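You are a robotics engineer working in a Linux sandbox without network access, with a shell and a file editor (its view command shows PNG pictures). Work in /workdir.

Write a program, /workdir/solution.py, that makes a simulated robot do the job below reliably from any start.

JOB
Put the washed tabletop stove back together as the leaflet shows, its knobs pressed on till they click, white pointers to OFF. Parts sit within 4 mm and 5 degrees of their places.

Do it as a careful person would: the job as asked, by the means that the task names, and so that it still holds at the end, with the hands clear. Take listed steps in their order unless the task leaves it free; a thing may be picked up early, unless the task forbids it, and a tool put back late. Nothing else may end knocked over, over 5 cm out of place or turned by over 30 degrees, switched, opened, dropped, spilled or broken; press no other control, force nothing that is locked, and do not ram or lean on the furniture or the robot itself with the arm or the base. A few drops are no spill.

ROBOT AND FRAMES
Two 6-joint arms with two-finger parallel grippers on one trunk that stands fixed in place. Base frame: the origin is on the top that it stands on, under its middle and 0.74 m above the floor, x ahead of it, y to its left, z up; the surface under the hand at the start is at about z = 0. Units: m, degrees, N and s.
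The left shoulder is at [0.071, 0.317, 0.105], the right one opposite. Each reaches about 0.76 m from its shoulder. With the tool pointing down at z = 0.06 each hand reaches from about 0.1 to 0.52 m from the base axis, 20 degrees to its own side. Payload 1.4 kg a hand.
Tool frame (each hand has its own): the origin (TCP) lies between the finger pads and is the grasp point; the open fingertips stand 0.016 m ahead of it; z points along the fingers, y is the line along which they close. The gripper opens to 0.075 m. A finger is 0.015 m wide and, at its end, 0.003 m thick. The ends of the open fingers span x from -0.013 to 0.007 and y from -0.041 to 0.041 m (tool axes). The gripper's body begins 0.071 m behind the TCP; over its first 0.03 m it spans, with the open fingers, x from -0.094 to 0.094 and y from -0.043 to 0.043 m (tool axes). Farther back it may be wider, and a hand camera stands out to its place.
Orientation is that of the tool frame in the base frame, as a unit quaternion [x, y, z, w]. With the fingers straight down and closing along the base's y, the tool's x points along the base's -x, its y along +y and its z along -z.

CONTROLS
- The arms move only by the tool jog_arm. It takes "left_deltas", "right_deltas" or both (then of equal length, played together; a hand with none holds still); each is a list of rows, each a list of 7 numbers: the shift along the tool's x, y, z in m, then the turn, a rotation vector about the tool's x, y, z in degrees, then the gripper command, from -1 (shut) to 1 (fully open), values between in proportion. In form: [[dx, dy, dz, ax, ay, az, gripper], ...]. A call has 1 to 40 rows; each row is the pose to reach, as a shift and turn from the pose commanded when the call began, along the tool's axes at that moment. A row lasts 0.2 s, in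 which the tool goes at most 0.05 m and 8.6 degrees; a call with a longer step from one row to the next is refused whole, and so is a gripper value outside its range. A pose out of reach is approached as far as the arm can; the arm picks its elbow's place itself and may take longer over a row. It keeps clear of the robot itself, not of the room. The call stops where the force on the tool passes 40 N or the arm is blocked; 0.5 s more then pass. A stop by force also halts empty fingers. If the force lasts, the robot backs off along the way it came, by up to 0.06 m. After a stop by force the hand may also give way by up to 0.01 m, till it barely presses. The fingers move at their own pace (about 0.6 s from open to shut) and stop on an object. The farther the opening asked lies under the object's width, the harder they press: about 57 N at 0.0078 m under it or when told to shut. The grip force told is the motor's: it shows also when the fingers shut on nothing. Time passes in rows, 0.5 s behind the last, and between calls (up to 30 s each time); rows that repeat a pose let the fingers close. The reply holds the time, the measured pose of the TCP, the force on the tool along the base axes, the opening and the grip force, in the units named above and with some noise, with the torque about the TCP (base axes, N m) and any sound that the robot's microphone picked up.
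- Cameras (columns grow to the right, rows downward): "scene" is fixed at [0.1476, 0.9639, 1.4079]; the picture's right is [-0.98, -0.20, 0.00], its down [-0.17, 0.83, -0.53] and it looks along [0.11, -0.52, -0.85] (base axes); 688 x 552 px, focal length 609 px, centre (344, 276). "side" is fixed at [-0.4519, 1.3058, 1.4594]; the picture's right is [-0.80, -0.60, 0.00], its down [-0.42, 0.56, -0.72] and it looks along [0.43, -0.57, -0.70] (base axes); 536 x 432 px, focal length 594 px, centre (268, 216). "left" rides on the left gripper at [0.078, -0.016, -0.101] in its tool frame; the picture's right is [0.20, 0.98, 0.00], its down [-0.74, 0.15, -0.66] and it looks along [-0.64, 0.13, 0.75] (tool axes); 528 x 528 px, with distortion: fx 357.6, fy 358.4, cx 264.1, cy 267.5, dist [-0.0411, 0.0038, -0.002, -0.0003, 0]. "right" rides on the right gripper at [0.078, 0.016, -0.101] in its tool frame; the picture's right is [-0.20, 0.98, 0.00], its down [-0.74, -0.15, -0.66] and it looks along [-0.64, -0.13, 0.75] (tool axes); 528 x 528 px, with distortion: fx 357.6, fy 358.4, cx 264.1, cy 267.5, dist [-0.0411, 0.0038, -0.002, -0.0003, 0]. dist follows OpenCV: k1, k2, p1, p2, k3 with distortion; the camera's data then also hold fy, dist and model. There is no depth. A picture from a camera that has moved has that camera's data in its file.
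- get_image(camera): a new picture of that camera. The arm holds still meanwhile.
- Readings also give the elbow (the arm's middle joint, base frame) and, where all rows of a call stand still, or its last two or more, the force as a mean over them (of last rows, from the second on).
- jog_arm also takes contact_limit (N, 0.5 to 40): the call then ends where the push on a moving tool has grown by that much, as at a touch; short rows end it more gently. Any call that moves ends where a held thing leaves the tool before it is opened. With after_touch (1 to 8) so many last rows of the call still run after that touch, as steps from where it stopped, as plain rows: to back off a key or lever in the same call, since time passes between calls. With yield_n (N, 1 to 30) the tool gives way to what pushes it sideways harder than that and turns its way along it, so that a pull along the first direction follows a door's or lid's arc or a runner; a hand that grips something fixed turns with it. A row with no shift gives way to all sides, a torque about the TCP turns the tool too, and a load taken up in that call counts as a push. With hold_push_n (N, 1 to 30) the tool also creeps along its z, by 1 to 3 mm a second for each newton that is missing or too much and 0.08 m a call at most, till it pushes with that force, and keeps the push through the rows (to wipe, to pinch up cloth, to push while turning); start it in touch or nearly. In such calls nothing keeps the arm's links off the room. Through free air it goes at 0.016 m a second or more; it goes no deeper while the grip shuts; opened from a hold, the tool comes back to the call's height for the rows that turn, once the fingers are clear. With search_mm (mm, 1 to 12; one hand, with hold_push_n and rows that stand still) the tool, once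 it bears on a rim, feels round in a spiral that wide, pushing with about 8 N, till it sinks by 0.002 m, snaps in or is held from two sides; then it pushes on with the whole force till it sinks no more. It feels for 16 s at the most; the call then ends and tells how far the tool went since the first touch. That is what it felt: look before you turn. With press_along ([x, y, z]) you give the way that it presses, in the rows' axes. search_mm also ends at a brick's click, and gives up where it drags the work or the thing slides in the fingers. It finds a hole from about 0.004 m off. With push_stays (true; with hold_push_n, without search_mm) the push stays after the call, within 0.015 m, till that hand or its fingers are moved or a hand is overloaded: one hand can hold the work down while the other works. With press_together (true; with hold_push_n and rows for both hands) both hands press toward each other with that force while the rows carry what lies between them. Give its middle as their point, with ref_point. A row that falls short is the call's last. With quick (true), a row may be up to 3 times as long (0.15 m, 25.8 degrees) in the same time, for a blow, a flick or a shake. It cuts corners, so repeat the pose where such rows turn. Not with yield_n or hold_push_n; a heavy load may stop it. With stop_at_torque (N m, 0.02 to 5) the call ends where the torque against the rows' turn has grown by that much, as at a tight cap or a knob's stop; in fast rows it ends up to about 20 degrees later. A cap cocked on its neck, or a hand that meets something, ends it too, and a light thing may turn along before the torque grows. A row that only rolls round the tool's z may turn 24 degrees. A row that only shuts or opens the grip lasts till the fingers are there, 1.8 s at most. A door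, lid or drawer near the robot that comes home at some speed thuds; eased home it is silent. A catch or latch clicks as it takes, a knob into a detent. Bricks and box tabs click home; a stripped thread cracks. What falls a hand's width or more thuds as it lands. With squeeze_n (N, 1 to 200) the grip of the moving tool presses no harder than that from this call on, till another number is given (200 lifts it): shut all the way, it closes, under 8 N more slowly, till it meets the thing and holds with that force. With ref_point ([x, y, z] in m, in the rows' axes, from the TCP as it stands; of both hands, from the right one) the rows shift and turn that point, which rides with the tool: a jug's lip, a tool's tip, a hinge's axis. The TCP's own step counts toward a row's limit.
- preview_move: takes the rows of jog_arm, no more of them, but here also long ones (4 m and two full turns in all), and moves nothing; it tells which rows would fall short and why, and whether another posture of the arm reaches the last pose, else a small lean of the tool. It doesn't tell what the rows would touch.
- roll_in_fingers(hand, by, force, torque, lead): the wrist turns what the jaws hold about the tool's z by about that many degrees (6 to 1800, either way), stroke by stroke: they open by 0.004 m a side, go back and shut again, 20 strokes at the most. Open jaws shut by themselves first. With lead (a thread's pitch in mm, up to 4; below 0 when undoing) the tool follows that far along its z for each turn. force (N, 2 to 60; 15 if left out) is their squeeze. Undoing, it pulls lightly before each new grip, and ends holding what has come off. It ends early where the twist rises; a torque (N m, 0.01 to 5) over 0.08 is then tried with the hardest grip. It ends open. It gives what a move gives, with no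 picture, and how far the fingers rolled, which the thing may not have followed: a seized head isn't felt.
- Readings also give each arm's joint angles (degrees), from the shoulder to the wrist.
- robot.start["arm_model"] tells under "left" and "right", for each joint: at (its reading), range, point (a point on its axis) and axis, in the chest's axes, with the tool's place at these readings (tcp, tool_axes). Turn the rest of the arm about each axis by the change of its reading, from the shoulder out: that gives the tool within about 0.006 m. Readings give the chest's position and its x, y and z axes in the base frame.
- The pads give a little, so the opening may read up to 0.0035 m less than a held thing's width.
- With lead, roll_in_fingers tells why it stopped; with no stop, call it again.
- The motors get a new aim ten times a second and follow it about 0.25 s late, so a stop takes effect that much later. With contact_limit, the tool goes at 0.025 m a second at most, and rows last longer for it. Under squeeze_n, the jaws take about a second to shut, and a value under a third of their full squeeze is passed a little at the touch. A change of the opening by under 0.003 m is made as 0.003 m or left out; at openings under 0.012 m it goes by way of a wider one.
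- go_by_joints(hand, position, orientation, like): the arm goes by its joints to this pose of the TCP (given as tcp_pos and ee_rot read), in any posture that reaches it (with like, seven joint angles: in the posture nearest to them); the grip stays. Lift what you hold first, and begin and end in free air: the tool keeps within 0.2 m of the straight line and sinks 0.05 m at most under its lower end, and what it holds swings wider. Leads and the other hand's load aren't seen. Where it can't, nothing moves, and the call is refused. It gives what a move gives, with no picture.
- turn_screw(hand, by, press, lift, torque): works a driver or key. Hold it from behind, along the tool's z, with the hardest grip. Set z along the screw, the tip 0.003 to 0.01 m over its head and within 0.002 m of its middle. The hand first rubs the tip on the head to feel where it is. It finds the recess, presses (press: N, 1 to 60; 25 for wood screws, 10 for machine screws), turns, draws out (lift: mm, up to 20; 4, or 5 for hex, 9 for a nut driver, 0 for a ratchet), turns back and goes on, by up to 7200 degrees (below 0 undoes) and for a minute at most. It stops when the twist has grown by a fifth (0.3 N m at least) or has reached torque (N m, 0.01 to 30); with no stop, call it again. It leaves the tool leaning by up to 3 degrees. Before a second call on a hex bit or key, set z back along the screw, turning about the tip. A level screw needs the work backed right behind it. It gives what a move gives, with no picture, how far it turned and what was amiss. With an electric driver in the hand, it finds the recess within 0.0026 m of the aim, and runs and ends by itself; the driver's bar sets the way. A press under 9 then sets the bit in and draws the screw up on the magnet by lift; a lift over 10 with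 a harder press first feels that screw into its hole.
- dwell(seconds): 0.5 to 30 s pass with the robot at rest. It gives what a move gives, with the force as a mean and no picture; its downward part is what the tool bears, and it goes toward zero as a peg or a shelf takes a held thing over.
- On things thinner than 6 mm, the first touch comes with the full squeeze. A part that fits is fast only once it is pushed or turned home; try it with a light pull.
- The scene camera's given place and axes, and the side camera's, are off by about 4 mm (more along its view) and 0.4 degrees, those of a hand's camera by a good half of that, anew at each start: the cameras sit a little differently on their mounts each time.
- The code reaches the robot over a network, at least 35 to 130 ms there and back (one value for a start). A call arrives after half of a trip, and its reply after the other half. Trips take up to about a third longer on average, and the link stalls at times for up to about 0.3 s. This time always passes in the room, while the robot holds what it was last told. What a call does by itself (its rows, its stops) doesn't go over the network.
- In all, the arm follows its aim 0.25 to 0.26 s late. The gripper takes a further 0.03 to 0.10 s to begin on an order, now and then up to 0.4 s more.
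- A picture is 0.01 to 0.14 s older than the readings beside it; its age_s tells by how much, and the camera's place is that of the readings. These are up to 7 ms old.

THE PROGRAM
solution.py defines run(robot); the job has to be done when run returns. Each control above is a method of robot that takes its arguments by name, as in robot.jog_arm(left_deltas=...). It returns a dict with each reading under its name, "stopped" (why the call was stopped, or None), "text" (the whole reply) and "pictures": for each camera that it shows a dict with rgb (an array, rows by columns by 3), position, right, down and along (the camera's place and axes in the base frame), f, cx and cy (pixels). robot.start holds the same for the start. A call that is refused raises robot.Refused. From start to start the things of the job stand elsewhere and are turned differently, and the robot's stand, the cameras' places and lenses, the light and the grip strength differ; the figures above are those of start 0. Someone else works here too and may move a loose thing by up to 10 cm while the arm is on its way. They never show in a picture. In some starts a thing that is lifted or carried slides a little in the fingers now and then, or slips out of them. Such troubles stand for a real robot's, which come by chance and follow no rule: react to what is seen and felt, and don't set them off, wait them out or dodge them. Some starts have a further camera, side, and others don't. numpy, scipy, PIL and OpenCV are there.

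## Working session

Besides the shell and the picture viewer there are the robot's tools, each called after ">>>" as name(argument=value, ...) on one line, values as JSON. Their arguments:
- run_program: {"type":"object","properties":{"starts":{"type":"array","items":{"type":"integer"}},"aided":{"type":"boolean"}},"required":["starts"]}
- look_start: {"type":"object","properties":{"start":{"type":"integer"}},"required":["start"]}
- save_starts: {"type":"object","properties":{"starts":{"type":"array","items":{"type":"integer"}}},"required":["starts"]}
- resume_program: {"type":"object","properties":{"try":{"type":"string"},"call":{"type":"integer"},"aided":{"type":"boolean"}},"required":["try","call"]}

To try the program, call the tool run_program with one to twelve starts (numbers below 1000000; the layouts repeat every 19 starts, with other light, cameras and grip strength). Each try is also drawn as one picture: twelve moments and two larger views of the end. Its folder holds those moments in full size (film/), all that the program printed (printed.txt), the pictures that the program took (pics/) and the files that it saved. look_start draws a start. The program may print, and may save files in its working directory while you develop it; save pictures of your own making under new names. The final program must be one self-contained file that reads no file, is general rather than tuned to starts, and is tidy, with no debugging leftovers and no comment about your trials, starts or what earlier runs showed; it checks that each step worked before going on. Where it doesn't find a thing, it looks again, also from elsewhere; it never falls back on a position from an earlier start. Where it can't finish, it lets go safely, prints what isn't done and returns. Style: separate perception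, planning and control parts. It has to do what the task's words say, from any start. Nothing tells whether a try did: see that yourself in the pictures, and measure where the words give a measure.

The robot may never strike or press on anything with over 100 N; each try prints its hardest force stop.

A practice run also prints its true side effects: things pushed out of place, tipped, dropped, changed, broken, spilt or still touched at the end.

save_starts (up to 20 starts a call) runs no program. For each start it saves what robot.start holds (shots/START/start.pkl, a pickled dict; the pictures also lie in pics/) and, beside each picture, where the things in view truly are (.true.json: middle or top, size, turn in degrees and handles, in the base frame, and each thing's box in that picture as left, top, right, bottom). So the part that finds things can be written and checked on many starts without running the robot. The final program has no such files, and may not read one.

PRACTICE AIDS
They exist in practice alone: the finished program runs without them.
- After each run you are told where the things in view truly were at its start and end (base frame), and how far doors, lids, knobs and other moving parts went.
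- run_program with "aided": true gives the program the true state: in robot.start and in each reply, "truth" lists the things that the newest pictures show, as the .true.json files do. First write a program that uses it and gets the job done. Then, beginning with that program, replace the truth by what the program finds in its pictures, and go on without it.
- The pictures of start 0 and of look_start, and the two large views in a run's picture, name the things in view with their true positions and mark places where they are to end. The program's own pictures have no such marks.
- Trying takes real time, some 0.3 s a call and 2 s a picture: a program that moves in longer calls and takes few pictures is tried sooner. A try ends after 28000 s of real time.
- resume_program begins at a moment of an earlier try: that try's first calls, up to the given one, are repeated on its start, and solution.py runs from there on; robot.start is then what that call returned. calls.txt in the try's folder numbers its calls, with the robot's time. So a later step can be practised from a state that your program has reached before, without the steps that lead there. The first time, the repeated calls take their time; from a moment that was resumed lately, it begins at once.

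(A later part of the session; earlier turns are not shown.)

```bash
cd /workdir/src; cat a_base.py b_models.py c_vision.py
```

```text
"""Reassemble the tabletop stove with two arms.

Sections: geometry, models, perception, planning, control, task.
Lengths are in metres, angles in radians, poses are 4x4 matrices.
"""
import contextlib
import dataclasses
import functools

import cv2
import numpy as np
from scipy.spatial.transform import Rotation

cv2.setNumThreads(1)

# ======================================================================
# Geometry
# ======================================================================
MM = 0.001
DEG = np.pi / 180
UP = np.array([0.0, 0.0, 1.0])
SIDE = {"left": 1, "right": -1}


def axis_rotation(axis, angle):
    """Rotation matrices about a coordinate axis; angle may be an array."""
    angle = np.asarray(angle, float)
    i, j = (axis + 1) % 3, (axis + 2) % 3
    rot = np.zeros(angle.shape + (3, 3))
    rot[..., axis, axis] = 1
    rot[..., i, i] = rot[..., j, j] = np.cos(angle)
    rot[..., j, i] = np.sin(angle)
    rot[..., i, j] = -rot[..., j, i]
    return rot


def rot_x(angle):
    return axis_rotation(0, angle)


def rot_y(angle):
    return axis_rotation(1, angle)


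def rot_z(angle):
    return axis_rotation(2, angle)


def pose(rot=np.eye(3), pos=(0, 0, 0)):
    rot, pos = np.asarray(rot, float), np.asarray(pos, float)
    out = np.zeros(np.broadcast_shapes(rot.shape[:-2], pos.shape[:-1]) + (4, 4))
    out[..., :3, :3], out[..., :3, 3], out[..., 3, 3] = rot, pos, 1
    return out


def shift(x=0.0, y=0.0, z=0.0):
    return pose(pos=(x, y, z))


def inv(frame):
    rot = np.swapaxes(frame[..., :3, :3], -1, -2)
    return pose(rot, -(rot @ frame[..., :3, 3:])[..., 0])


def apply(frame, points):
    """Points (n, 3) taken through one pose or through a stack of poses."""
    return np.asarray(points) @ np.swapaxes(frame[..., :3, :3], -1, -2) + (
        frame[:3, 3] if frame.ndim == 2 else frame[..., None, :3, 3])


def from_vector(vector):
    """Pose from a shift and a rotation vector."""
    vector = np.array(vector, float)
    return pose(Rotation.from_rotvec(vector[..., 3:]).as_matrix(), vector[..., :3])


def to_vector(frame):
    turn = Rotation.from_matrix(frame[..., :3, :3]).as_rotvec()
    return np.concatenate([frame[..., :3, 3], turn], -1)


def norm(vectors):
    return np.linalg.norm(vectors, axis=-1)


def unit(vectors):
    return vectors / np.maximum(norm(vectors)[..., None], 1e-12)


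def yaw_of(frame):
    return np.arctan2(frame[1, 0] - frame[0, 1], frame[0, 0] + frame[1, 1])


def tilt_of(frame):
    return np.arccos(np.clip(frame[2, 2], -1, 1))


def tool_rotation(yaw, lean):
    """Fingers down, leaning forward by lean towards the compass direction yaw."""
    return rot_z(yaw) @ rot_y(-np.asarray(lean)) @ np.diag([-1.0, 1.0, -1.0])


class Shape:
    """A union of upright tubes (r_in, r_out, z0, z1) and boxes (yaw, x0, x1, y0, y1, z0, z1)."""

    def __init__(self, tubes=(), boxes=()):
        self.tubes = np.array(tubes, float).reshape(-1, 4) * MM
        boxes = np.array(boxes, float).reshape(-1, 7)
        self.turns = rot_z(boxes[:, 0] * DEG)
        self.low, self.high = boxes[:, 1::2] * MM, boxes[:, 2::2] * MM
        reach = [np.hypot(r, max(abs(a), abs(b))) for _, r, a, b in self.tubes]
        self.reach = max(reach + list(norm(np.maximum(abs(self.low), abs(self.high)))))

    def distance(self, points):
        """Signed distance of the points from the surface."""
        best = np.full(points.shape[:-1], np.inf)
        radial = np.hypot(points[..., 0], points[..., 1])
        for r_in, r_out, z0, z1 in self.tubes:
            a = np.maximum(radial - r_out, r_in - radial) if r_in else radial - r_out
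            b = np.maximum(points[..., 2] - z1, z0 - points[..., 2])
            outer = np.hypot(np.maximum(a, 0), np.maximum(b, 0))
            best = np.minimum(best, outer + np.minimum(np.maximum(a, b), 0))
        for turn, low, high in zip(self.turns, self.low, self.high):
            gap = abs(points @ turn - (low + high) / 2) - (high - low) / 2
            best = np.minimum(best, norm(np.maximum(gap, 0)) + np.minimum(gap.max(-1), 0))
        return best

    def hit(self, eye, rays):
        """For rays eye + t * ray, the first t inside the shape (inf where they miss)."""
        rays = np.where(abs(rays) < 1e-9, 1e-9, rays)
        best = np.full(len(rays), np.inf)
        a = rays[:, 0] ** 2 + rays[:, 1] ** 2
        mid = -(rays[:, :2] @ eye[:2]) / a
        near = mid ** 2 - eye[:2] @ eye[:2] / a
        for r_in, r_out, z0, z1 in self.tubes:
            t0, t1 = (z0 - eye[2]) / rays[:, 2], (z1 - eye[2]) / rays[:, 2]
            outer = np.sqrt(np.maximum(near + r_out ** 2 / a, 0))
            inner = np.sqrt(np.maximum(near + r_in ** 2 / a, 0))
            enter = np.maximum(np.minimum(t0, t1), mid - outer)
            enter = np.where(abs(enter - mid) < inner, mid + inner, enter)
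            leave = np.minimum(np.maximum(t0, t1), mid + outer)
            best = np.where((enter < leave) & (leave > 0), np.minimum(best, enter), best)
        for turn, low, high in zip(self.turns, self.low, self.high):
            origin, along = eye @ turn, rays @ turn + 1e-12
            t0, t1 = (low - origin) / along, (high - origin) / along
            enter, leave = np.minimum(t0, t1).max(1), np.maximum(t0, t1).min(1)
            best = np.where((enter < leave) & (leave > 0), np.minimum(best, enter), best)
        return best

    def edges(self, eye, step, like=None):
        """Points and tangents on all edges, and on the tubes' outlines as seen from eye."""
        like = like or self
        points, tangents = [], []

        def add_line(a, b, length):
            count = max(1, int(length / step))
            points.append(a + np.outer((np.arange(count) + 0.5) / count, b - a))
            tangents.append(np.tile(unit(b - a), (count, 1)))

        for (r_in, r_out, z0, z1), size in zip(self.tubes, like.tubes):
            for radius, nominal in ((r_in, size[0]), (r_out, size[1])):
                if nominal > 0:
                    angle = np.linspace(0, 2 * np.pi, int(2 * np.pi * nominal / step), False)
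                    c, s = np.cos(angle), np.sin(angle)
                    for z in (z0, z1) if size[3] - size[2] > 2.5 * MM else (z1,):
                        points.append(np.stack([radius * c, radius * s, 0 * c + z], 1))
                        tangents.append(np.stack([-s, c, 0 * c], 1))
            spread = np.arccos(min(1.0, r_out / max(norm(eye[:2]), 1e-6)))
            for angle in np.arctan2(eye[1], eye[0]) + np.array([-spread, spread]):
                foot = np.array([r_out * np.cos(angle), r_out * np.sin(angle), z0])
                add_line(foot, foot + UP * (z1 - z0), size[3] - size[2])
        for turn, low, high, size in zip(self.turns, self.low, self.high, like.high - like.low):
            for axis in np.nonzero(size > step)[0]:
                for corner in range(4):
                    a = low.copy()
                    for bit in (0, 1):
                        if corner >> bit & 1:
                            a[(axis + 1 + bit) % 3] = high[(axis + 1 + bit) % 3]
                    b = a.copy()
                    b[axis] = high[axis]
                    add_line(turn @ a, turn @ b, size[axis])
        return np.vstack(points), np.vstack(tangents)


# ======================================================================
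# Models: the arms, the stove and its parts
# ======================================================================
JOINT_LOW = np.array([-148, -88, 18, -88, -88, -118]) * DEG
JOINT_HIGH = np.array([148, 118, 175, 88, 88, 118]) * DEG
SHOULDER_OFFSET, UPPER_ARM, WRIST_LINK = 0.02, 0.264, 0.0742
FULL_STRETCH = 0.519    # from shoulder to wrist
FOREARM = np.array([-0.0604, 0.0, 0.2449])
HAND = np.array([0.044, 0.0, 0.1665])
FULL_OPENING = 0.075
# A finger from its tip backwards: tool z, x of its back edge, thickness.
FINGER = np.array([[16, -5, 2], [8, -11, 3.5], [0, -17, 5], [-10, -28, 6.5], [-20, -40, 11],
                   [-30, -57, 15], [-40, -80, 19], [-55, -98, 24], [-71, -98, 24]]) * MM
FINGER_FRONT = 6 * MM
FINGERTIPS = np.array([[5.7, 39.6, 16], [5.7, -39.6, 16]]) * MM


def arm_base(side):
    return np.array([0.06, 0.3 * side, 0.105])


def chain(side, q):
    """Tool pose, and a point on and the direction of each joint axis."""
    q = np.moveaxis(np.asarray(q, float), -1, 0)
    turret = rot_z(q[0])
    upper = turret @ rot_y(q[1])
    fore = upper @ rot_y(q[2])
    wrist = fore @ rot_y(q[3])
    hand = wrist @ rot_x(q[4]) @ rot_z(q[5])
    shoulder = arm_base(side) + turret[..., 0] * SHOULDER_OFFSET
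    elbow = shoulder + upper[..., 2] * UPPER_ARM
    pitch = elbow + fore @ FOREARM
    swivel = pitch + wrist[..., 2] * WRIST_LINK
    points = [0 * shoulder + arm_base(side), shoulder, elbow, pitch, swivel, swivel]
    axes = [turret[..., 2]] + [turret[..., 1]] * 3 + [wrist[..., 0], hand[..., 2]]
    return pose(hand, swivel + hand @ HAND), np.stack(points, -2), np.stack(axes, -2)


def forward(side, q):
    return chain(side, q)[0]


def wrist_place(side, tool):
    """The turret's angle, and in its plane: the hand's rotation, its pitch, and the wrist out and up."""
    swivel = tool[..., :3, 3] - tool[..., :3, :3] @ HAND - arm_base(side)
    turret = np.arctan2(swivel[..., 1], swivel[..., 0])
    rest = rot_z(-turret) @ tool[..., :3, :3]
    pitch = np.arctan2(rest[..., 0, 2], rest[..., 2, 2]) % (2 * np.pi)
    out = norm(swivel[..., :2]) - SHOULDER_OFFSET - WRIST_LINK * np.sin(pitch)
    return turret, rest, pitch, out, swivel[..., 2] - WRIST_LINK * np.cos(pitch)


def inverse(side, tool):
    """Joint angles for tool poses; NaN where a pose is out of reach."""
    turret, rest, pitch, out, up = wrist_place(side, tool)
    fore = norm(FOREARM)
    cosine = (out ** 2 + up ** 2 - UPPER_ARM ** 2 - fore ** 2) / (2 * UPPER_ARM * fore)
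    bend = np.arccos(np.where(abs(cosine) <= 1, cosine, np.nan))
    shoulder = np.arctan2(out, up) - np.arctan2(fore * np.sin(bend), UPPER_ARM + fore * cosine)
    elbow = bend + np.arctan2(-FOREARM[0], FOREARM[2])
    return np.stack([turret, shoulder, elbow, pitch - shoulder - elbow,
                     np.arcsin(np.clip(-rest[..., 1, 2], -1, 1)),
                     np.arctan2(rest[..., 1, 0], rest[..., 1, 1])], -1)


def joint_room(q):
    """How far a posture is from a joint limit or from having its wrist over the base; negative beyond."""
    upper, fore, wrist = np.moveaxis(np.cumsum(q[..., 1:4], -1), -1, 0)
    out = (SHOULDER_OFFSET + UPPER_ARM * np.sin(upper) + FOREARM[0] * np.cos(fore)
           + FOREARM[2] * np.sin(fore) + WRIST_LINK * np.sin(wrist))
    room = np.minimum(q - JOINT_LOW, JOINT_HIGH - q).min(-1)
    return np.nan_to_num(np.minimum(room, (out - 0.06) / 0.3), nan=-1.0)


def sag(side, q, centre):
    """How far the joints give under the guard's weight, when its centre is at a point of the tool frame."""
    tool, points, axes = chain(side, q)
    levers = (np.cross(apply(tool, [centre]) - points, -UP) * axes).sum(-1)
    return levers * np.array([2, 2, 2, 16, 16, 16]) * DEG


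def gravity_torque(side, q):
    tool, points, axes = chain(side, q)
    masses = [(1, 1.3, (points[..., 1, :] + points[..., 2, :]) / 2),
              (2, 1.0, (points[..., 2, :] + points[..., 3, :]) / 2),
              (3, 0.4, points[..., 4, :]),
              (5, 0.7, points[..., 4, :] + tool[..., :3, :3] @ [0.01, 0, 0.06])]
    return sum((np.cross(centre[..., None, :] - points, -9.81 * mass * UP) * axes).sum(-1)
               * (np.arange(6) <= link) for link, mass, centre in masses)


class ArmModel:
    """Where hand and camera really are for given joint readings.

    Its errors: base shift and tilt (5), joint zeros (6), joint flex per N m (6), camera mount (6).
    """
    USUAL = np.r_[0.012, 0, -0.002, 0, -0.8 * DEG, np.array([0, 0, -0.4, 2.5, 0.8, 1]) * DEG,
                  np.array([0, 0.06, 0.19, 0.53, 1.8, 3.8]) * DEG, np.zeros(6)]
    SPREAD = np.r_[0.012, 0.005, 0.005, 0.3 * DEG, 0.7 * DEG,
                   np.array([0.8, 0.6, 0.8, 2.5, 2, 2.5]) * DEG,
                   np.array([0.01, 0.04, 0.08, 0.3, 0.8, 1.5]) * DEG, 0.002, 0.002, 0.0035, [0.2 * DEG] * 3]

    def __init__(self, side, mount, errors=USUAL):
        self.side, self.nominal_mount, self.errors = side, mount, np.array(errors)
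        foot = shift(*arm_base(side))
        self.base = foot @ from_vector(np.r_[errors[:5], 0]) @ inv(foot)
        self.mount = mount @ from_vector(errors[17:])

    def bend(self, q):
        return self.errors[5:11] + self.errors[11:17] * gravity_torque(self.side, q)

    def tool(self, q):
        return self.base @ forward(self.side, q + self.bend(q))

    def joints(self, tool):
        """Readings for tool poses, and how far each is from a limit or from full stretch."""
        q = inverse(self.side, inv(self.base) @ tool)
        q = q - self.bend(q - self.errors[5:11])
        slack = FULL_STRETCH - np.hypot(*wrist_place(self.side, tool)[3:])
        return q, np.minimum(joint_room(q), slack / (2 * MM) * DEG)

    def camera(self, q, read_camera):
        mount = inv(forward(self.side, q)) @ read_camera
        return self.tool(q) @ mount @ inv(self.nominal_mount) @ self.mount


def finger_points(opening, sign, across=2):
    """Points on the inner and outer face of one finger."""
    return np.array([[x, sign * (opening / 2 + y), z] for z, back, thickness in FINGER
                     for x in np.linspace(back, FINGER_FRONT, across) for y in (0, thickness)])


# The stove's frame: middle of its top plate, x to the back, z up.
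PLATE_HEIGHT, PLATE_DEPTH, PLATE_WIDTH = 0.056, 0.2012, 0.452
BURNER_PITCH, BURNER_X, STEM_X, CLIP_X = 0.1456, 0.018, -0.0783, 0.0936
BURNERS = {"large": 1, "small": 0, "medium": -1}
POSTS = {size: Shape([(0, 18.5, 0, 12), (bore, bore + 1.75, 12, 22)])
         for size, bore in (("large", 13.95), ("small", 6.35), ("medium", 9.7))}
STEM = Shape([(0, 11, 0, 2.9), (0, 2.9, 2.9, 10.6)])
CLIP = Shape(boxes=[(0, -5.8, -2.1, -14.3, 11.5, 0, 24.8), (0, 2.1, 5.8, -14.3, 11.5, 0, 24.8),
                    (0, -5.8, 5.8, 11.5, 15.4, 0, 24.8)])
CASING = Shape(boxes=[(0, -105, 105, -230, 230, -56, 0)])
FITTINGS = ([(POSTS[size], shift(BURNER_X, k * BURNER_PITCH)) for size, k in BURNERS.items()]
            + [(STEM, shift(STEM_X, k * BURNER_PITCH)) for k in BURNERS.values()]
            + [(CLIP, shift(CLIP_X, 0.19)), (CLIP, pose(rot_z(np.pi), (CLIP_X, -0.19, 0)))])
CLIP_VIEW = np.array([CLIP_X - 0.01, 0.18, 0.05])    # a camera aimed here sees the left clip and the guard's end


def oval(centre, width, height):
    angle = np.linspace(0, 2 * np.pi, 25)
    return np.c_[centre + width * np.cos(angle), height * np.sin(angle)]


# The words round each stem: their place beside it, and their strokes in mm as one reads them.
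WORDS = {
    "HI": ((0.0, 0.0312), [[(-5.45, -4.85), (-5.45, 4.85)], [(0.97, -4.85), (0.97, 4.85)],
                           [(-5.45, 0), (0.97, 0)], [(5.45, -4.85), (5.45, 4.85)]]),
    "LO": ((0.0, -0.0311), [[(-7.3, -4.85), (-7.3, 4), (-1.45, 4)], oval(3.7, 3.7, 4.1)]),
< truncated lines 343-570 >
...  index = (np.sqrt(np.maximum(peaks, 0)) * np.exp(-0.25 * (steps[1:-1] / width) ** 2)).argmax(1)
    rows = np.arange(len(index))
    a, b, c = (response[rows, index + k] for k in range(3))
    return steps[index + 1] + 0.25 * np.clip((a - c) / (a - 2 * b + c - 1e-6), -1, 1), peaks[rows, index]


def match_edges(view, points, normals, width):
    """Rows of (point, slope, offset in pixels, weight) for the image edges near model edges."""
    if not len(points):
        return np.zeros((0, 8))
    colours, steps = profiles(view, points, normals, np.ceil(2 * width) + 2)
    change = colours[:, 2:] - colours[:, :-2]
    grey = change.mean(2)
    response = np.sqrt(grey ** 2 + 4 * change.var(2))
    offsets, heights = best_peak(response, steps[1:-1], width)
    return np.c_[points, view.slopes(points, normals), offsets, np.clip((heights - 2) / 6, 0, 1)]


def adjust(measure, expected, pivot, spread, widths, start=None):
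    """Fit a pose to what measure(pose, width) finds, by robust Gauss-Newton steps.

    The pose may differ from the expected one by a shift and turn of the given spread in the
    pivot's frame. Returns the pose and the information that the measurements hold on those six.
    """
    prior = np.diag(1 / np.asarray(spread) ** 2)
    twist = np.zeros(6) if start is None else to_vector(inv(pivot) @ start @ inv(expected) @ pivot)
    for width in widths:
        moved = pivot @ from_vector(twist)
        found = measure(moved @ inv(pivot) @ expected, width)
        slopes, offsets = found[:, 3:6], found[:, 6]
        rows = np.c_[slopes @ pivot[:3, :3], np.cross(found[:, :3] - moved[:3, 3], slopes) @ pivot[:3, :3]]
        step, scale = np.zeros(6), 1.5 * width
        for _ in range(5):
            weights = found[:, 7] / (1 + ((offsets - rows @ step) / scale) ** 2) / (1.5 * width) ** 2
            information = rows.T @ (rows * weights[:, None])
            step = np.linalg.solve(information + prior, rows.T @ (weights * offsets) - prior @ twist)
            scale = max(0.5 * width, 0.6 * scale)
        twist = twist + step
    return pivot @ from_vector(twist) @ inv(pivot) @ expected, information


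# ----------------------------------------------------------------------
# The stove
# ----------------------------------------------------------------------
@functools.lru_cache(None)
def word_template(word, cell):
    fine = cell / MM / 8
    half = np.array([int((0.015 if word == "OFF" else 0.012) / cell), int(0.007 / cell)])
    image = np.zeros((2 * half[::-1] + 1) * 8, np.uint8)
    for stroke in WORDS[word][1]:
        line = np.round((np.array(stroke) / fine + (2 * half + 1) * 4 - 0.5) * 16).astype(np.int32)
        cv2.polylines(image, [line], False, 255, round(1.65 / fine), cv2.LINE_8, 4)
    image = cv2.resize(image.astype(np.float32), None, fx=0.125, fy=0.125, interpolation=cv2.INTER_AREA)
    return cv2.GaussianBlur(-image, (0, 0), 0.0005 / cell)


def word_likeness(view, stove, word, place, cells, cell):
    """Correlation with a word for shifts of up to so many cells, rows to -x and columns to -y."""
    template = word_template(word, cell)
    rows, columns = (np.arange(-n - cells, n + cells + 1) for n in np.array(template.shape) // 2)
    y, x = np.meshgrid(place[1] - columns * cell, place[0] - rows * cell)
    pixels = view.project(apply(stove, np.stack([x, y, 0 * x], -1)))
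    patch = view.sample(view.rgb, pixels).mean(2)
    grain = np.random.default_rng(0).normal(0, 2, patch.shape).astype(np.float32)
    likeness = cv2.matchTemplate(patch + grain, template, cv2.TM_CCOEFF_NORMED)
    middle = pixels[template.shape[0] // 2:, template.shape[1] // 2:][:len(likeness), :len(likeness)]
    return likeness * (view.lens.lookup(view.lens.room, middle) > 8)


def match_words(view, stove, width, others):
    """Two measurement rows for each word that is found near its expected place."""
    places = apply(stove, [place for _, place in LETTERING])
    cell = 0.001 if width > 3 else 0.0005
    cells = int(np.ceil(0.0022 * width / cell))
    found = [np.zeros((0, 8))]
    usable = view.unhidden(places, others) & view.shows(places, 0)
    for (word, place), point, use in zip(LETTERING, places, usable):
        if not use:
            continue
        likeness = word_likeness(view, stove, word, place, cells, cell)
        i, j = np.unravel_index(likeness.argmax(), likeness.shape)
        if likeness[i, j] < 0.68 or min(i, j) == 0 or max(i, j) == 2 * cells:
            continue
        a, b, c = np.array([likeness[i - 1:i + 2, j], likeness[i, j - 1:j + 2]]).T
        away = (np.array([i, j]) + 0.5 * (a - c) / (a - 2 * b + c - 1e-9) - cells) * cell
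        offset = view.project(point - stove[:3, :2] @ away) - view.project(point)
        twice = np.array([point, point])
        found.append(np.c_[twice, view.slopes(twice, np.eye(2)), offset, [12, 12]])
    return np.vstack(found)


def match_plate_rim(view, stove, width, others):
    """Measurement rows for the line where the white plate meets the green casing."""
    corners = np.array([[1, 1, 0], [-1, 1, 0], [-1, -1, 0], [1, -1, 0], [1, 1, 0]])
    corners = corners * [PLATE_DEPTH / 2, PLATE_WIDTH / 2, 0]
    share = np.linspace(0.03, 0.97, 45)[:, None]
    points = apply(stove, np.vstack([a + share * (b - a) for a, b in zip(corners, corners[1:])]))
    tangents = np.repeat(unit(np.diff(corners, axis=0)), len(share), 0) @ stove[:3, :3].T
    keep = view.shows(points, 6) & view.unhidden(points, others)
    if not keep.any():
        return np.zeros((0, 8))
    points, outwards = points[keep], -view.normals(points[keep], tangents[keep])
    colours, steps = profiles(view, points, outwards, np.ceil(2 * width) + 5)
    inside, outside = np.log(colours[:, 2:-14] + 3), np.log(colours[:, 10:-6] + 3)
    greener = (outside - inside) @ [-1, 1, 0]
    drop = (colours[:, 6:-10] - colours[:, 10:-6])[..., 0]
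    plausible = (np.ptp(inside, axis=2) < 0.45) * np.clip(0.5 + 4 * greener, 0, 1)
    rough, heights = best_peak(drop * plausible, steps[8:-8], 2 * width)
    near = abs(steps[8:-8] - rough[:, None]) < 1.6
    offsets, _ = best_peak(np.where(near, drop, 0), steps[8:-8], 100)
    return np.c_[points, view.slopes(points, outwards), offsets, heights > 15]


def search_stove(view, stove, reach):
    """The stove's pose shifted to where most of its words match."""
    cells, votes = int(reach / 0.001), 0
    for word, place in LETTERING:
        likeness = np.clip(word_likeness(view, stove, word, place, cells, 0.001) - 0.5, 0, 1)
        votes = votes + cv2.GaussianBlur(cv2.dilate(likeness, np.ones((13, 13))), (0, 0), 3)
    i, j = np.unravel_index(votes.argmax(), votes.shape)
    return stove @ shift((cells - i) * 0.001, (cells - j) * 0.001)


def legible_words(view, stove, others):
    places = apply(stove, [place for _, place in LETTERING])
    rays = places - view.eye
    clear = view.shows(places, 20) & view.unhidden(places, others)
    return (clear & (-rays[:, 2] / norm(rays) ** 2 > 1.2)).sum()


def sight_stove(view, stove, doubt, others=()):
    """The stove's pose as a view shows it, the information on it, and the count of words seen.

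    doubt is how far, in metres, the camera may be from where it is believed to be. The count
    is zero if too many of the words that should be legible weren't found.
    """
    def measure(frame, width):
        carry = frame @ inv(stove)
        covers = [(shape, carry @ place) for shape, place in others] + fittings(frame)
        found = [match_words(view, frame, width, covers)]
        counts.append(len(found[0]) // 2)
        if width < 9:
            found.append(match_plate_rim(view, frame, width, covers))
        for shape, place in fittings(frame) if width < 2.5 else ():
            if view.shows(place[:3, 3], 0):
                edges = visible_edges(view, shape, place, 0.003, covers)
                found.append(match_edges(view, *edges, width) * ([1] * 7 + [0.4]))
        return np.vstack(found)

    counts, results = [], []
    if doubt > 0.004:
        start = search_stove(view, stove, 3 * doubt)
        searches = [(start, (8, 7, 4, 2, 1.2, 1)), (start, (18, 12, 12, 7, 4, 2, 1.2, 1))]
        searches += [(start @ pose(rot_z(turn * DEG)), (10, 10, 7, 4, 2, 1.2, 1)) for turn in (-5, 5)]
    else:
        searches = [(stove, (4, 2, 1.2, 1))]
    for start, widths in searches:
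        frame, information = adjust(measure, stove, view.frame, [doubt] * 3 + [4 * doubt] * 3, widths, start)
        missing = legible_words(view, frame, others) - counts[-1]
        results.append((frame, information, counts[-1] if missing <= counts[-1] // 4 else 0))
        if missing <= 0 and counts[-1] >= 5:
            break
    return max(results, key=lambda result: result[2])


def guess_stove(view):
    """Rough pose of the stove in a wide view: a pale rectangle in a green frame."""
    cell, best = 0.003, (-np.inf, None)
    x, y = np.meshgrid(np.arange(-0.1, 0.75, cell), np.arange(-0.7, 0.7, cell), indexing="ij")
    points = np.stack([x, y, 0 * x + PLATE_HEIGHT], -1)
    colours = np.log(view.sample(view.rgb, view.project(points)) + 8)
    pale = colours[..., 1:].mean(2)
    green = np.clip(colours[..., 1] - np.maximum(colours[..., 0], colours[..., 2] - 0.1), 0, 0.25)
    u, v = np.meshgrid(np.arange(-60, 61) * cell, np.arange(-95, 96) * cell, indexing="ij")
    for yaw in np.arange(-24, 25, 2) * DEG:
        depth, across = u * np.cos(yaw) + v * np.sin(yaw), v * np.cos(yaw) - u * np.sin(yaw)
        beyond = np.maximum(abs(depth) - PLATE_DEPTH / 2, abs(across) - PLATE_WIDTH / 2)
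        inner, outer = (-0.03 < beyond) & (beyond < 0), (0 < beyond) & (beyond < 0.018)
        contrast = (inner / inner.sum() - outer / outer.sum()).astype(np.float32)
        score = cv2.filter2D(pale, -1, contrast) - 5 * cv2.filter2D(green, -1, contrast)
        index = np.unravel_index(score.argmax(), score.shape)
        if score[index] > best[0]:
            best = score[index], pose(rot_z(yaw), points[index])
    return best[1]


def fingertip(view, expected):
    """The pixel of a fingertip's end if it stands out against a bright ground, else NaN."""
    u, v = np.round(expected).astype(int) - 24
    patch = view.rgb[v:v + 48, u:u + 48].mean(2)
    low, high = np.percentile(patch, 3), np.percentile(patch, 70)
    darkness = np.clip((high - patch) / max(high - low, 1), 0, 1)
    _, labels = cv2.connectedComponents((darkness > 0.55).astype(np.uint8))
    finger = (labels == np.bincount(labels[-1], minlength=2)[1:].argmax() + 1) & (labels > 0)
    top = (finger.sum(1) >= 2).argmax()
    if high < 1.8 * low + 10 or not 4 <= top < 40 or finger[top + 4].sum() > 16:
        return np.full(2, np.nan)
    column = np.nonzero(finger[top:top + 4])[1].mean()
    cut = darkness[top - 3:top + 4, max(0, round(column) - 1):round(column) + 2].mean(1)
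    return np.array([u + column, v + top + 3.5 - (cut / max(cut[-1], 0.1)).clip(0, 1).sum()])


class Calibration:
    """Both arms' errors and the stove's pose, fitted to all sightings of stove and fingertips."""
    WORKING_POSES = pose(tool_rotation(0, np.array([0, 0.4])), [[0.25, 0, -0.03], [0.45, 0, 0]])

    def __init__(self, mounts, stove):
        self.arms = {name: ArmModel(SIDE[name], mount) for name, mount in mounts.items()}
        self.stove = self.guess = stove
        self.sightings = {name: [] for name in mounts}
        self.tips = {name: [] for name in mounts}
        self.lenses = {}

    def add_fingertips(self, name, view):
        """Note where a view has the ends of the fully open fingers."""
        self.lenses[name] = view.lens
        expected = view.lens.pixels(apply(inv(self.arms[name].nominal_mount), FINGERTIPS))
        found = np.array([fingertip(view, pixel) for pixel in expected])
        self.tips[name] += [(k, pixel) for k, pixel in enumerate(found) if np.isfinite(pixel).all()]

    def tip_misfit(self, name, mount):
        gaps = []
        for k, point in enumerate(FINGERTIPS):
            pixels = np.array([pixel for finger, pixel in self.tips[name] if finger == k]).reshape(-1, 2)
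            agree = (norm(pixels[:, None] - pixels) < 1).sum(1)
            if agree.max(initial=0) >= 2:
                gap = self.lenses[name].pixels(apply(inv(mount), point)) - pixels[agree.argmax()]
                gaps += list(gap / 0.8)
        return gaps

    def add(self, name, q, read_camera, stove_in_camera, information):
        play = np.diag([0.0003 ** 2] * 3 + [(0.09 * DEG) ** 2] * 3)
        scatter = np.linalg.inv(information + np.diag([1e2] * 3 + [10] * 3)) + play
        weight = np.linalg.cholesky(np.linalg.inv(scatter)).T
        self.sightings[name].append((q, read_camera, stove_in_camera, weight))
        self.solve()

    def misfit(self, name, errors, move):
        """Weighted residuals of one arm: six for each sighting, then its prior knowledge."""
        side = SIDE[name]
        model = ArmModel(side, self.arms[name].nominal_mount, errors)
        working = shift(*arm_base(side)) @ self.WORKING_POSES
        tip_error = model.tool(inverse(side, working))[:, :3, 3] - working[:, :3, 3] + 0.004 * UP
        prior = np.r_[(errors - ArmModel.USUAL) / ArmModel.SPREAD, tip_error.ravel() / 0.007,
                      self.tip_misfit(name, model.mount)]
        if not self.sightings[name]:
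            return np.zeros((0, 6)), prior
        q, read_camera, seen, weight = map(np.array, zip(*self.sightings[name]))
        gap = to_vector(inv(model.camera(q, read_camera)) @ self.moved(move) @ inv(seen))
        return (weight @ gap[..., None])[..., 0], prior

    def moved(self, move):
        return self.guess @ pose(rot_z(move[2]), (move[0], move[1], 0))

    def solve(self):
        count = len(ArmModel.USUAL)
        state = np.concatenate([model.errors for model in self.arms.values()]
                               + [to_vector(inv(self.guess) @ self.stove)[[0, 1, 5]]])
        for _ in range(3):
            normal = np.diag([0.0] * 2 * count + [1 / 0.03 ** 2] * 2 + [1 / 0.15 ** 2])
            gradient = normal @ state
            for k, name in enumerate(self.arms):
                own = np.r_[k * count + np.arange(count), -3, -2, -1]
                trials = state[own] + 1e-6 * np.eye(len(own) + 1, len(own), -1)
                results = [self.misfit(name, trial[:-3], trial[-3:]) for trial in trials]
                trust = 1 / np.sqrt(1 + (results[0][0] ** 2).sum(1, keepdims=True) / 25)
                residuals = np.array([np.r_[(gaps * trust).ravel(), prior] for gaps, prior in results])
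                slopes = (residuals[1:] - residuals[0]) / 1e-6
                normal[np.ix_(own, own)] += slopes @ slopes.T
                gradient[own] += slopes @ residuals[0]
            state = state - np.linalg.solve(normal, gradient)
        self.stove = self.moved(state[-3:])
        for k, (name, model) in enumerate(self.arms.items()):
            self.arms[name] = ArmModel(model.side, model.nominal_mount, state[k * count:][:count])
```

```bash
cd /workdir/src; sed -n '/^LETTERING/,$p' b_models.py; sed -n '1,/^def match_edges/p' c_vision.py
```

```text
LETTERING = [(word, np.array([STEM_X + x, k * BURNER_PITCH + y, 0.0]))
             for k in (-1, 0, 1) for word, ((x, y), _) in WORDS.items()]

# The leaflet leans back somewhere behind the stove; the camera pole stands between the arms' feet.
LEAFLET = (Shape(boxes=[(0, 0, 170, -204, 204, -20, 350)]), pose(rot_y(20 * DEG), (0.135, 0, -PLATE_HEIGHT)))
TRUNK = [(Shape([(0, 55, 0, 900)]), np.eye(4))] + [
    (Shape([(0, 40, -105, 0)], [(0, -37, 37, -100, 100, -105, -88)]), shift(*arm_base(side))) for side in (1, -1)]
FOOT = Shape(boxes=[(0, -15, 15, -85, 85, -105, -58)])     # the core of an arm's foot, from the arm's base
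# The arms keep to the table round the stove: beyond it are walls and the window sill.
BOUNDS = Shape(boxes=[(0, -900, 900, -1000, -745, -100, 900), (0, -900, 900, 850, 1000, -100, 900),
                      (0, 425, 900, -900, 900, -100, 900), (0, 375, 900, -900, 900, 160, 900)])
BOARD_HEIGHT = 0.01
TABLE_LEVEL = 0.007     # loose parts lie about this high: on a board, beside it or over its edge


def fixtures(stove):
    """Shapes and poses of the large things that stay where they are."""
    middle = shift(*stove[:3, 3])
    return [(CASING, stove), (LEAFLET[0], middle @ LEAFLET[1]), (BOUNDS, middle)] + TRUNK


def fittings(stove):
    return [(shape, stove @ place) for shape, place in FITTINGS]


@dataclasses.dataclass(eq=False)
class Kind:
    """A sort of part. Its frame has the origin in the middle of its underside, z up."""
    name: str
    family: str
    shape: Shape
    radius: float
    height: float
    turns: int      # it looks the same so many times in a full turn; 0 for round parts
    seats: list     # its places in the stove's frame
    lead: float     # how far above its seat it first meets what guides it
    guide: tuple = None     # the shape that it goes onto, and that shape's pose from the seat

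    @property
    def is_wide(self):
        """Whether it goes round a burner, and is too large for the free parts of the plate."""
        return self.family in ("bowl", "support")

    @property
    def face(self):
        """Points on the top of its first tube."""
        r_in, r_out, _, top = self.shape.tubes[0]
        radius = (r_in + r_out) / 2 if r_in else 0.75 * r_out
        return rot_z(np.arange(16) * np.pi / 8) @ [radius, 0, top]


def burner_seats(z, x=BURNER_X, sizes=BURNERS):
    return [shift(x, BURNERS[size] * BURNER_PITCH, z) for size in sizes]


BOWL = Kind("drip bowl", "bowl", Shape([(21.4, 50, 0, 3), (50, 52, 3, 14)]),
            0.052, 0.014, 0, burner_seats(0), 0.012)
RINGS = [Kind(size + " flame ring", "ring", Shape([(bore, radius, 0, 17)]),
              radius * MM, 0.017, 0, burner_seats(0.012, sizes=[size]), 0.010, (POSTS[size], shift(z=-0.012)))
         for size, bore, radius in (("large", 17.5, 28.6), ("small", 10, 19.15), ("medium", 13.45, 23.6))]
COVERS = [Kind(size + " flame cover", "cover", Shape([(0, radius, 6, 13.1), (0, spigot, 0, 6)]),
               radius * MM, 0.014, 0, burner_seats(0.023, sizes=[size]), 0.006, (ring.shape, shift(z=-0.011)))
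          for ring, size, spigot, radius in zip(RINGS, BURNERS, (16, 8.3, 12), (30, 20.5, 25))]
SUPPORT = Kind("pot support", "support",
               Shape([(53.5, 59.9, 0, 11.6)], [(yaw, *box) for yaw in (45, 135, 225, 315) for box in (
                   (55, 62, -2.6, 2.6, 11.6, 34.2), (34.5, 62, -2.6, 2.6, 34.2, 44.5))]),
               0.063, 0.045, 4, burner_seats(0), 0.014)
GUARD_BOXES = [(0, -1, 1, -200, 200, 0, 67), (0, -4, 4, -200, 200, 67, 75)]
GUARD = Kind("wind guard", "guard", Shape(boxes=GUARD_BOXES), 0.2, 0.075, 2, [shift(CLIP_X)], 0.025)
TRIM = Shape(boxes=GUARD_BOXES[1:])
POINTER = (0, 1.9, 13.8, -1.7, 1.7, 25, 25.5)
KNOB = Kind("knob", "knob", Shape([(0, 16.1, 0, 8.9)], [(0, -14.6, 14.6, -5.4, 5.4, 8.9, 25), POINTER]),
            0.016, 0.026, 1, burner_seats(0.003, STEM_X), 0.0095, (STEM, shift(z=-0.003)))
HOME = 0.003    # a part that stops higher than this over its seat has caught on something
STEPS = [[BOWL], RINGS, COVERS, [SUPPORT], [GUARD], [KNOB]]
KINDS = [kind for step in STEPS for kind in step]


@functools.lru_cache(None)
def outline(kind):
    return kind.shape.edges(np.array([1.0, 0, 0]), min(0.012, kind.radius / 2))[0]


@dataclasses.dataclass(eq=False)
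class Thing:
    """A part that has been seen."""
    kind: Kind
    frame: np.ndarray
    score: float = 0.0
    range: float = 0.0      # from how far it was seen
    seat: int = None        # which of its kind's seats it has been put on
    doubtful: bool = False  # it may no longer be where it was seen

    @property
    def middle(self):
        return apply(self.frame, UP * self.kind.height / 2)


# ======================================================================
# Perception
# ======================================================================
def camera_pose(picture):
    u, _, vt = np.linalg.svd(np.array([picture["right"], picture["down"], picture["along"]]).T)
    return pose(u @ vt, picture["position"])


class Lens:
    """A camera's projection, and the pixels that the hand which carries it leaves free."""

    def __init__(self, picture, mount=None, opening=FULL_OPENING):
        self.size = np.array(picture["rgb"].shape[1::-1])
        self.focal = np.array([picture["f"], picture.get("fy", picture["f"])], float)
        self.centre = np.array([picture["cx"], picture["cy"]], float)
        self.bend = np.array(picture.get("dist", np.zeros(5)), float)
        free = np.ones(self.size[::-1], np.uint8)
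        if mount is not None:
            housing = [[x, y, -0.062] for x in (-0.1, 0.008) for y in (-0.12, 0.12)]
            for corners in (finger_points(opening, 1), finger_points(opening, -1), housing):
                pixels = self.pixels(apply(inv(mount), corners)).astype(np.int32)
                cv2.fillConvexPoly(free, cv2.convexHull(pixels), 0)
            free = cv2.erode(free, cv2.getStructuringElement(cv2.MORPH_ELLIPSE, (11, 11)))
        self.room = cv2.distanceTransform(np.pad(free, 1), cv2.DIST_L2, 3)[1:-1, 1:-1]
        self.room[[0, -1], :] = self.room[:, [0, -1]] = 0

    def pixels(self, local):
        flat = np.clip(local[..., :2] / np.maximum(local[..., 2:], 1e-3), -2, 2)
        x, y = flat[..., 0], flat[..., 1]
        r = x * x + y * y
        k1, k2, p1, p2, k3 = self.bend
        gain = 1 + r * (k1 + r * (k2 + r * k3))
        return np.stack([x * gain + 2 * p1 * x * y + p2 * (r + 2 * x * x),
                         y * gain + p1 * (r + 2 * y * y) + 2 * p2 * x * y], -1) * self.focal + self.centre

    def lookup(self, table, pixels):
        index = np.clip(np.nan_to_num(pixels) + 0.5, 0, self.size - 1).astype(int)
        return table[index[..., 1], index[..., 0]]

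    def shows(self, local, margin=3):
        return (self.lookup(self.room, self.pixels(local)) > margin) & (local[..., 2] > 0.03)


class View:
    """A picture with the pose it was taken from."""

    def __init__(self, picture, lens, frame):
        self.rgb = np.ascontiguousarray(picture["rgb"]).astype(np.float32)
        self.lens, self.frame = lens, frame
        self.hues = self.directions = None

    @property
    def eye(self):
        return self.frame[:3, 3]

    def local(self, points):
        return (points - self.eye) @ self.frame[:3, :3]

    def project(self, points):
        return self.lens.pixels(self.local(points))

    def shows(self, points, margin=3):
        return self.lens.shows(self.local(points), margin)

    def sample(self, image, pixels):
        pixels = pixels.astype(np.float32)
        return cv2.remap(image, pixels[..., 0], pixels[..., 1], cv2.INTER_LINEAR,
                         borderMode=cv2.BORDER_REPLICATE)

    def slopes(self, points, normals):
        """How many pixels along its normal a point's image moves per metre that it shifts."""
        local = self.local(points)
        sideways = normals * self.lens.focal
        depthwise = -(sideways * local[:, :2]).sum(1) / local[:, 2]
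        return np.c_[sideways, depthwise] / local[:, 2:] @ self.frame[:3, :3].T

    def normals(self, points, tangents):
        along = unit(self.project(points + 1e-4 * tangents) - self.project(points))
        return np.c_[along[:, 1], -along[:, 0]]

    def unhidden(self, points, bodies):
        """Which points none of the bodies (shape, pose) covers."""
        clear = np.ones(len(points), bool)
        rays = points - self.eye
        for shape, frame in bodies:
            near = norm(np.cross(unit(rays), frame[:3, 3] - self.eye)) < shape.reach
            if near.any():
                first = shape.hit(apply(inv(frame), self.eye), rays[near] @ frame[:3, :3])
                clear[near] &= first > 1 - 0.0015 / norm(rays[near])
        return clear


def visible_edges(view, shape, frame, step, others=(), outline_only=False):
    """World points and image normals of those edges of a shape which the view can show.

    With outline_only, just the edges against the background, their normals pointing outwards.
    """
    eye = apply(inv(frame), view.eye)
    points, tangents = shape.edges(eye, step)
    keep = view.shows(apply(frame, points))
    points, tangents = points[keep], tangents[keep]
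    rays = points - eye
    aside = unit(np.cross(rays, tangents)) * 0.0004
    depth = shape.hit(eye, np.vstack([rays, rays + aside, rays - aside])).reshape(3, -1)
    slack = 1 - 0.0013 / norm(rays)
    keep = (depth[0] > slack) & (np.maximum(depth[1], depth[2]) > slack)
    if outline_only:
        keep &= np.isinf(depth[1]) != np.isinf(depth[2])
        tangents = tangents * np.where(np.isinf(depth[1]), -1, 1)[:, None]
    points, tangents = apply(frame, points[keep]), tangents[keep] @ frame[:3, :3].T
    keep = view.unhidden(points, others)
    return points[keep], view.normals(points[keep], tangents[keep])


def profiles(view, points, normals, reach, image=None):
    """Colours, or the values of another image, along each point's normal in half-pixel steps."""
    steps = np.arange(-reach, reach + 0.1, 0.5)
    pixels = view.project(points)[:, None] + normals[:, None] * steps[:, None]
    return view.sample(view.rgb if image is None else image, pixels), steps


def best_peak(response, steps, width):
    """Offset and height of each row's best local maximum, favouring those near the middle."""
    inner = response[:, 1:-1]
    peaks = inner * (inner >= response[:, 2:]) * (inner > response[:, :-2])
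    index = (np.sqrt(np.maximum(peaks, 0)) * np.exp(-0.25 * (steps[1:-1] / width) ** 2)).argmax(1)
    rows = np.arange(len(index))
    a, b, c = (response[rows, index + k] for k in range(3))
    return steps[index + 1] + 0.25 * np.clip((a - c) / (a - 2 * b + c - 1e-6), -1, 1), peaks[rows, index]


def match_edges(view, points, normals, width):
```

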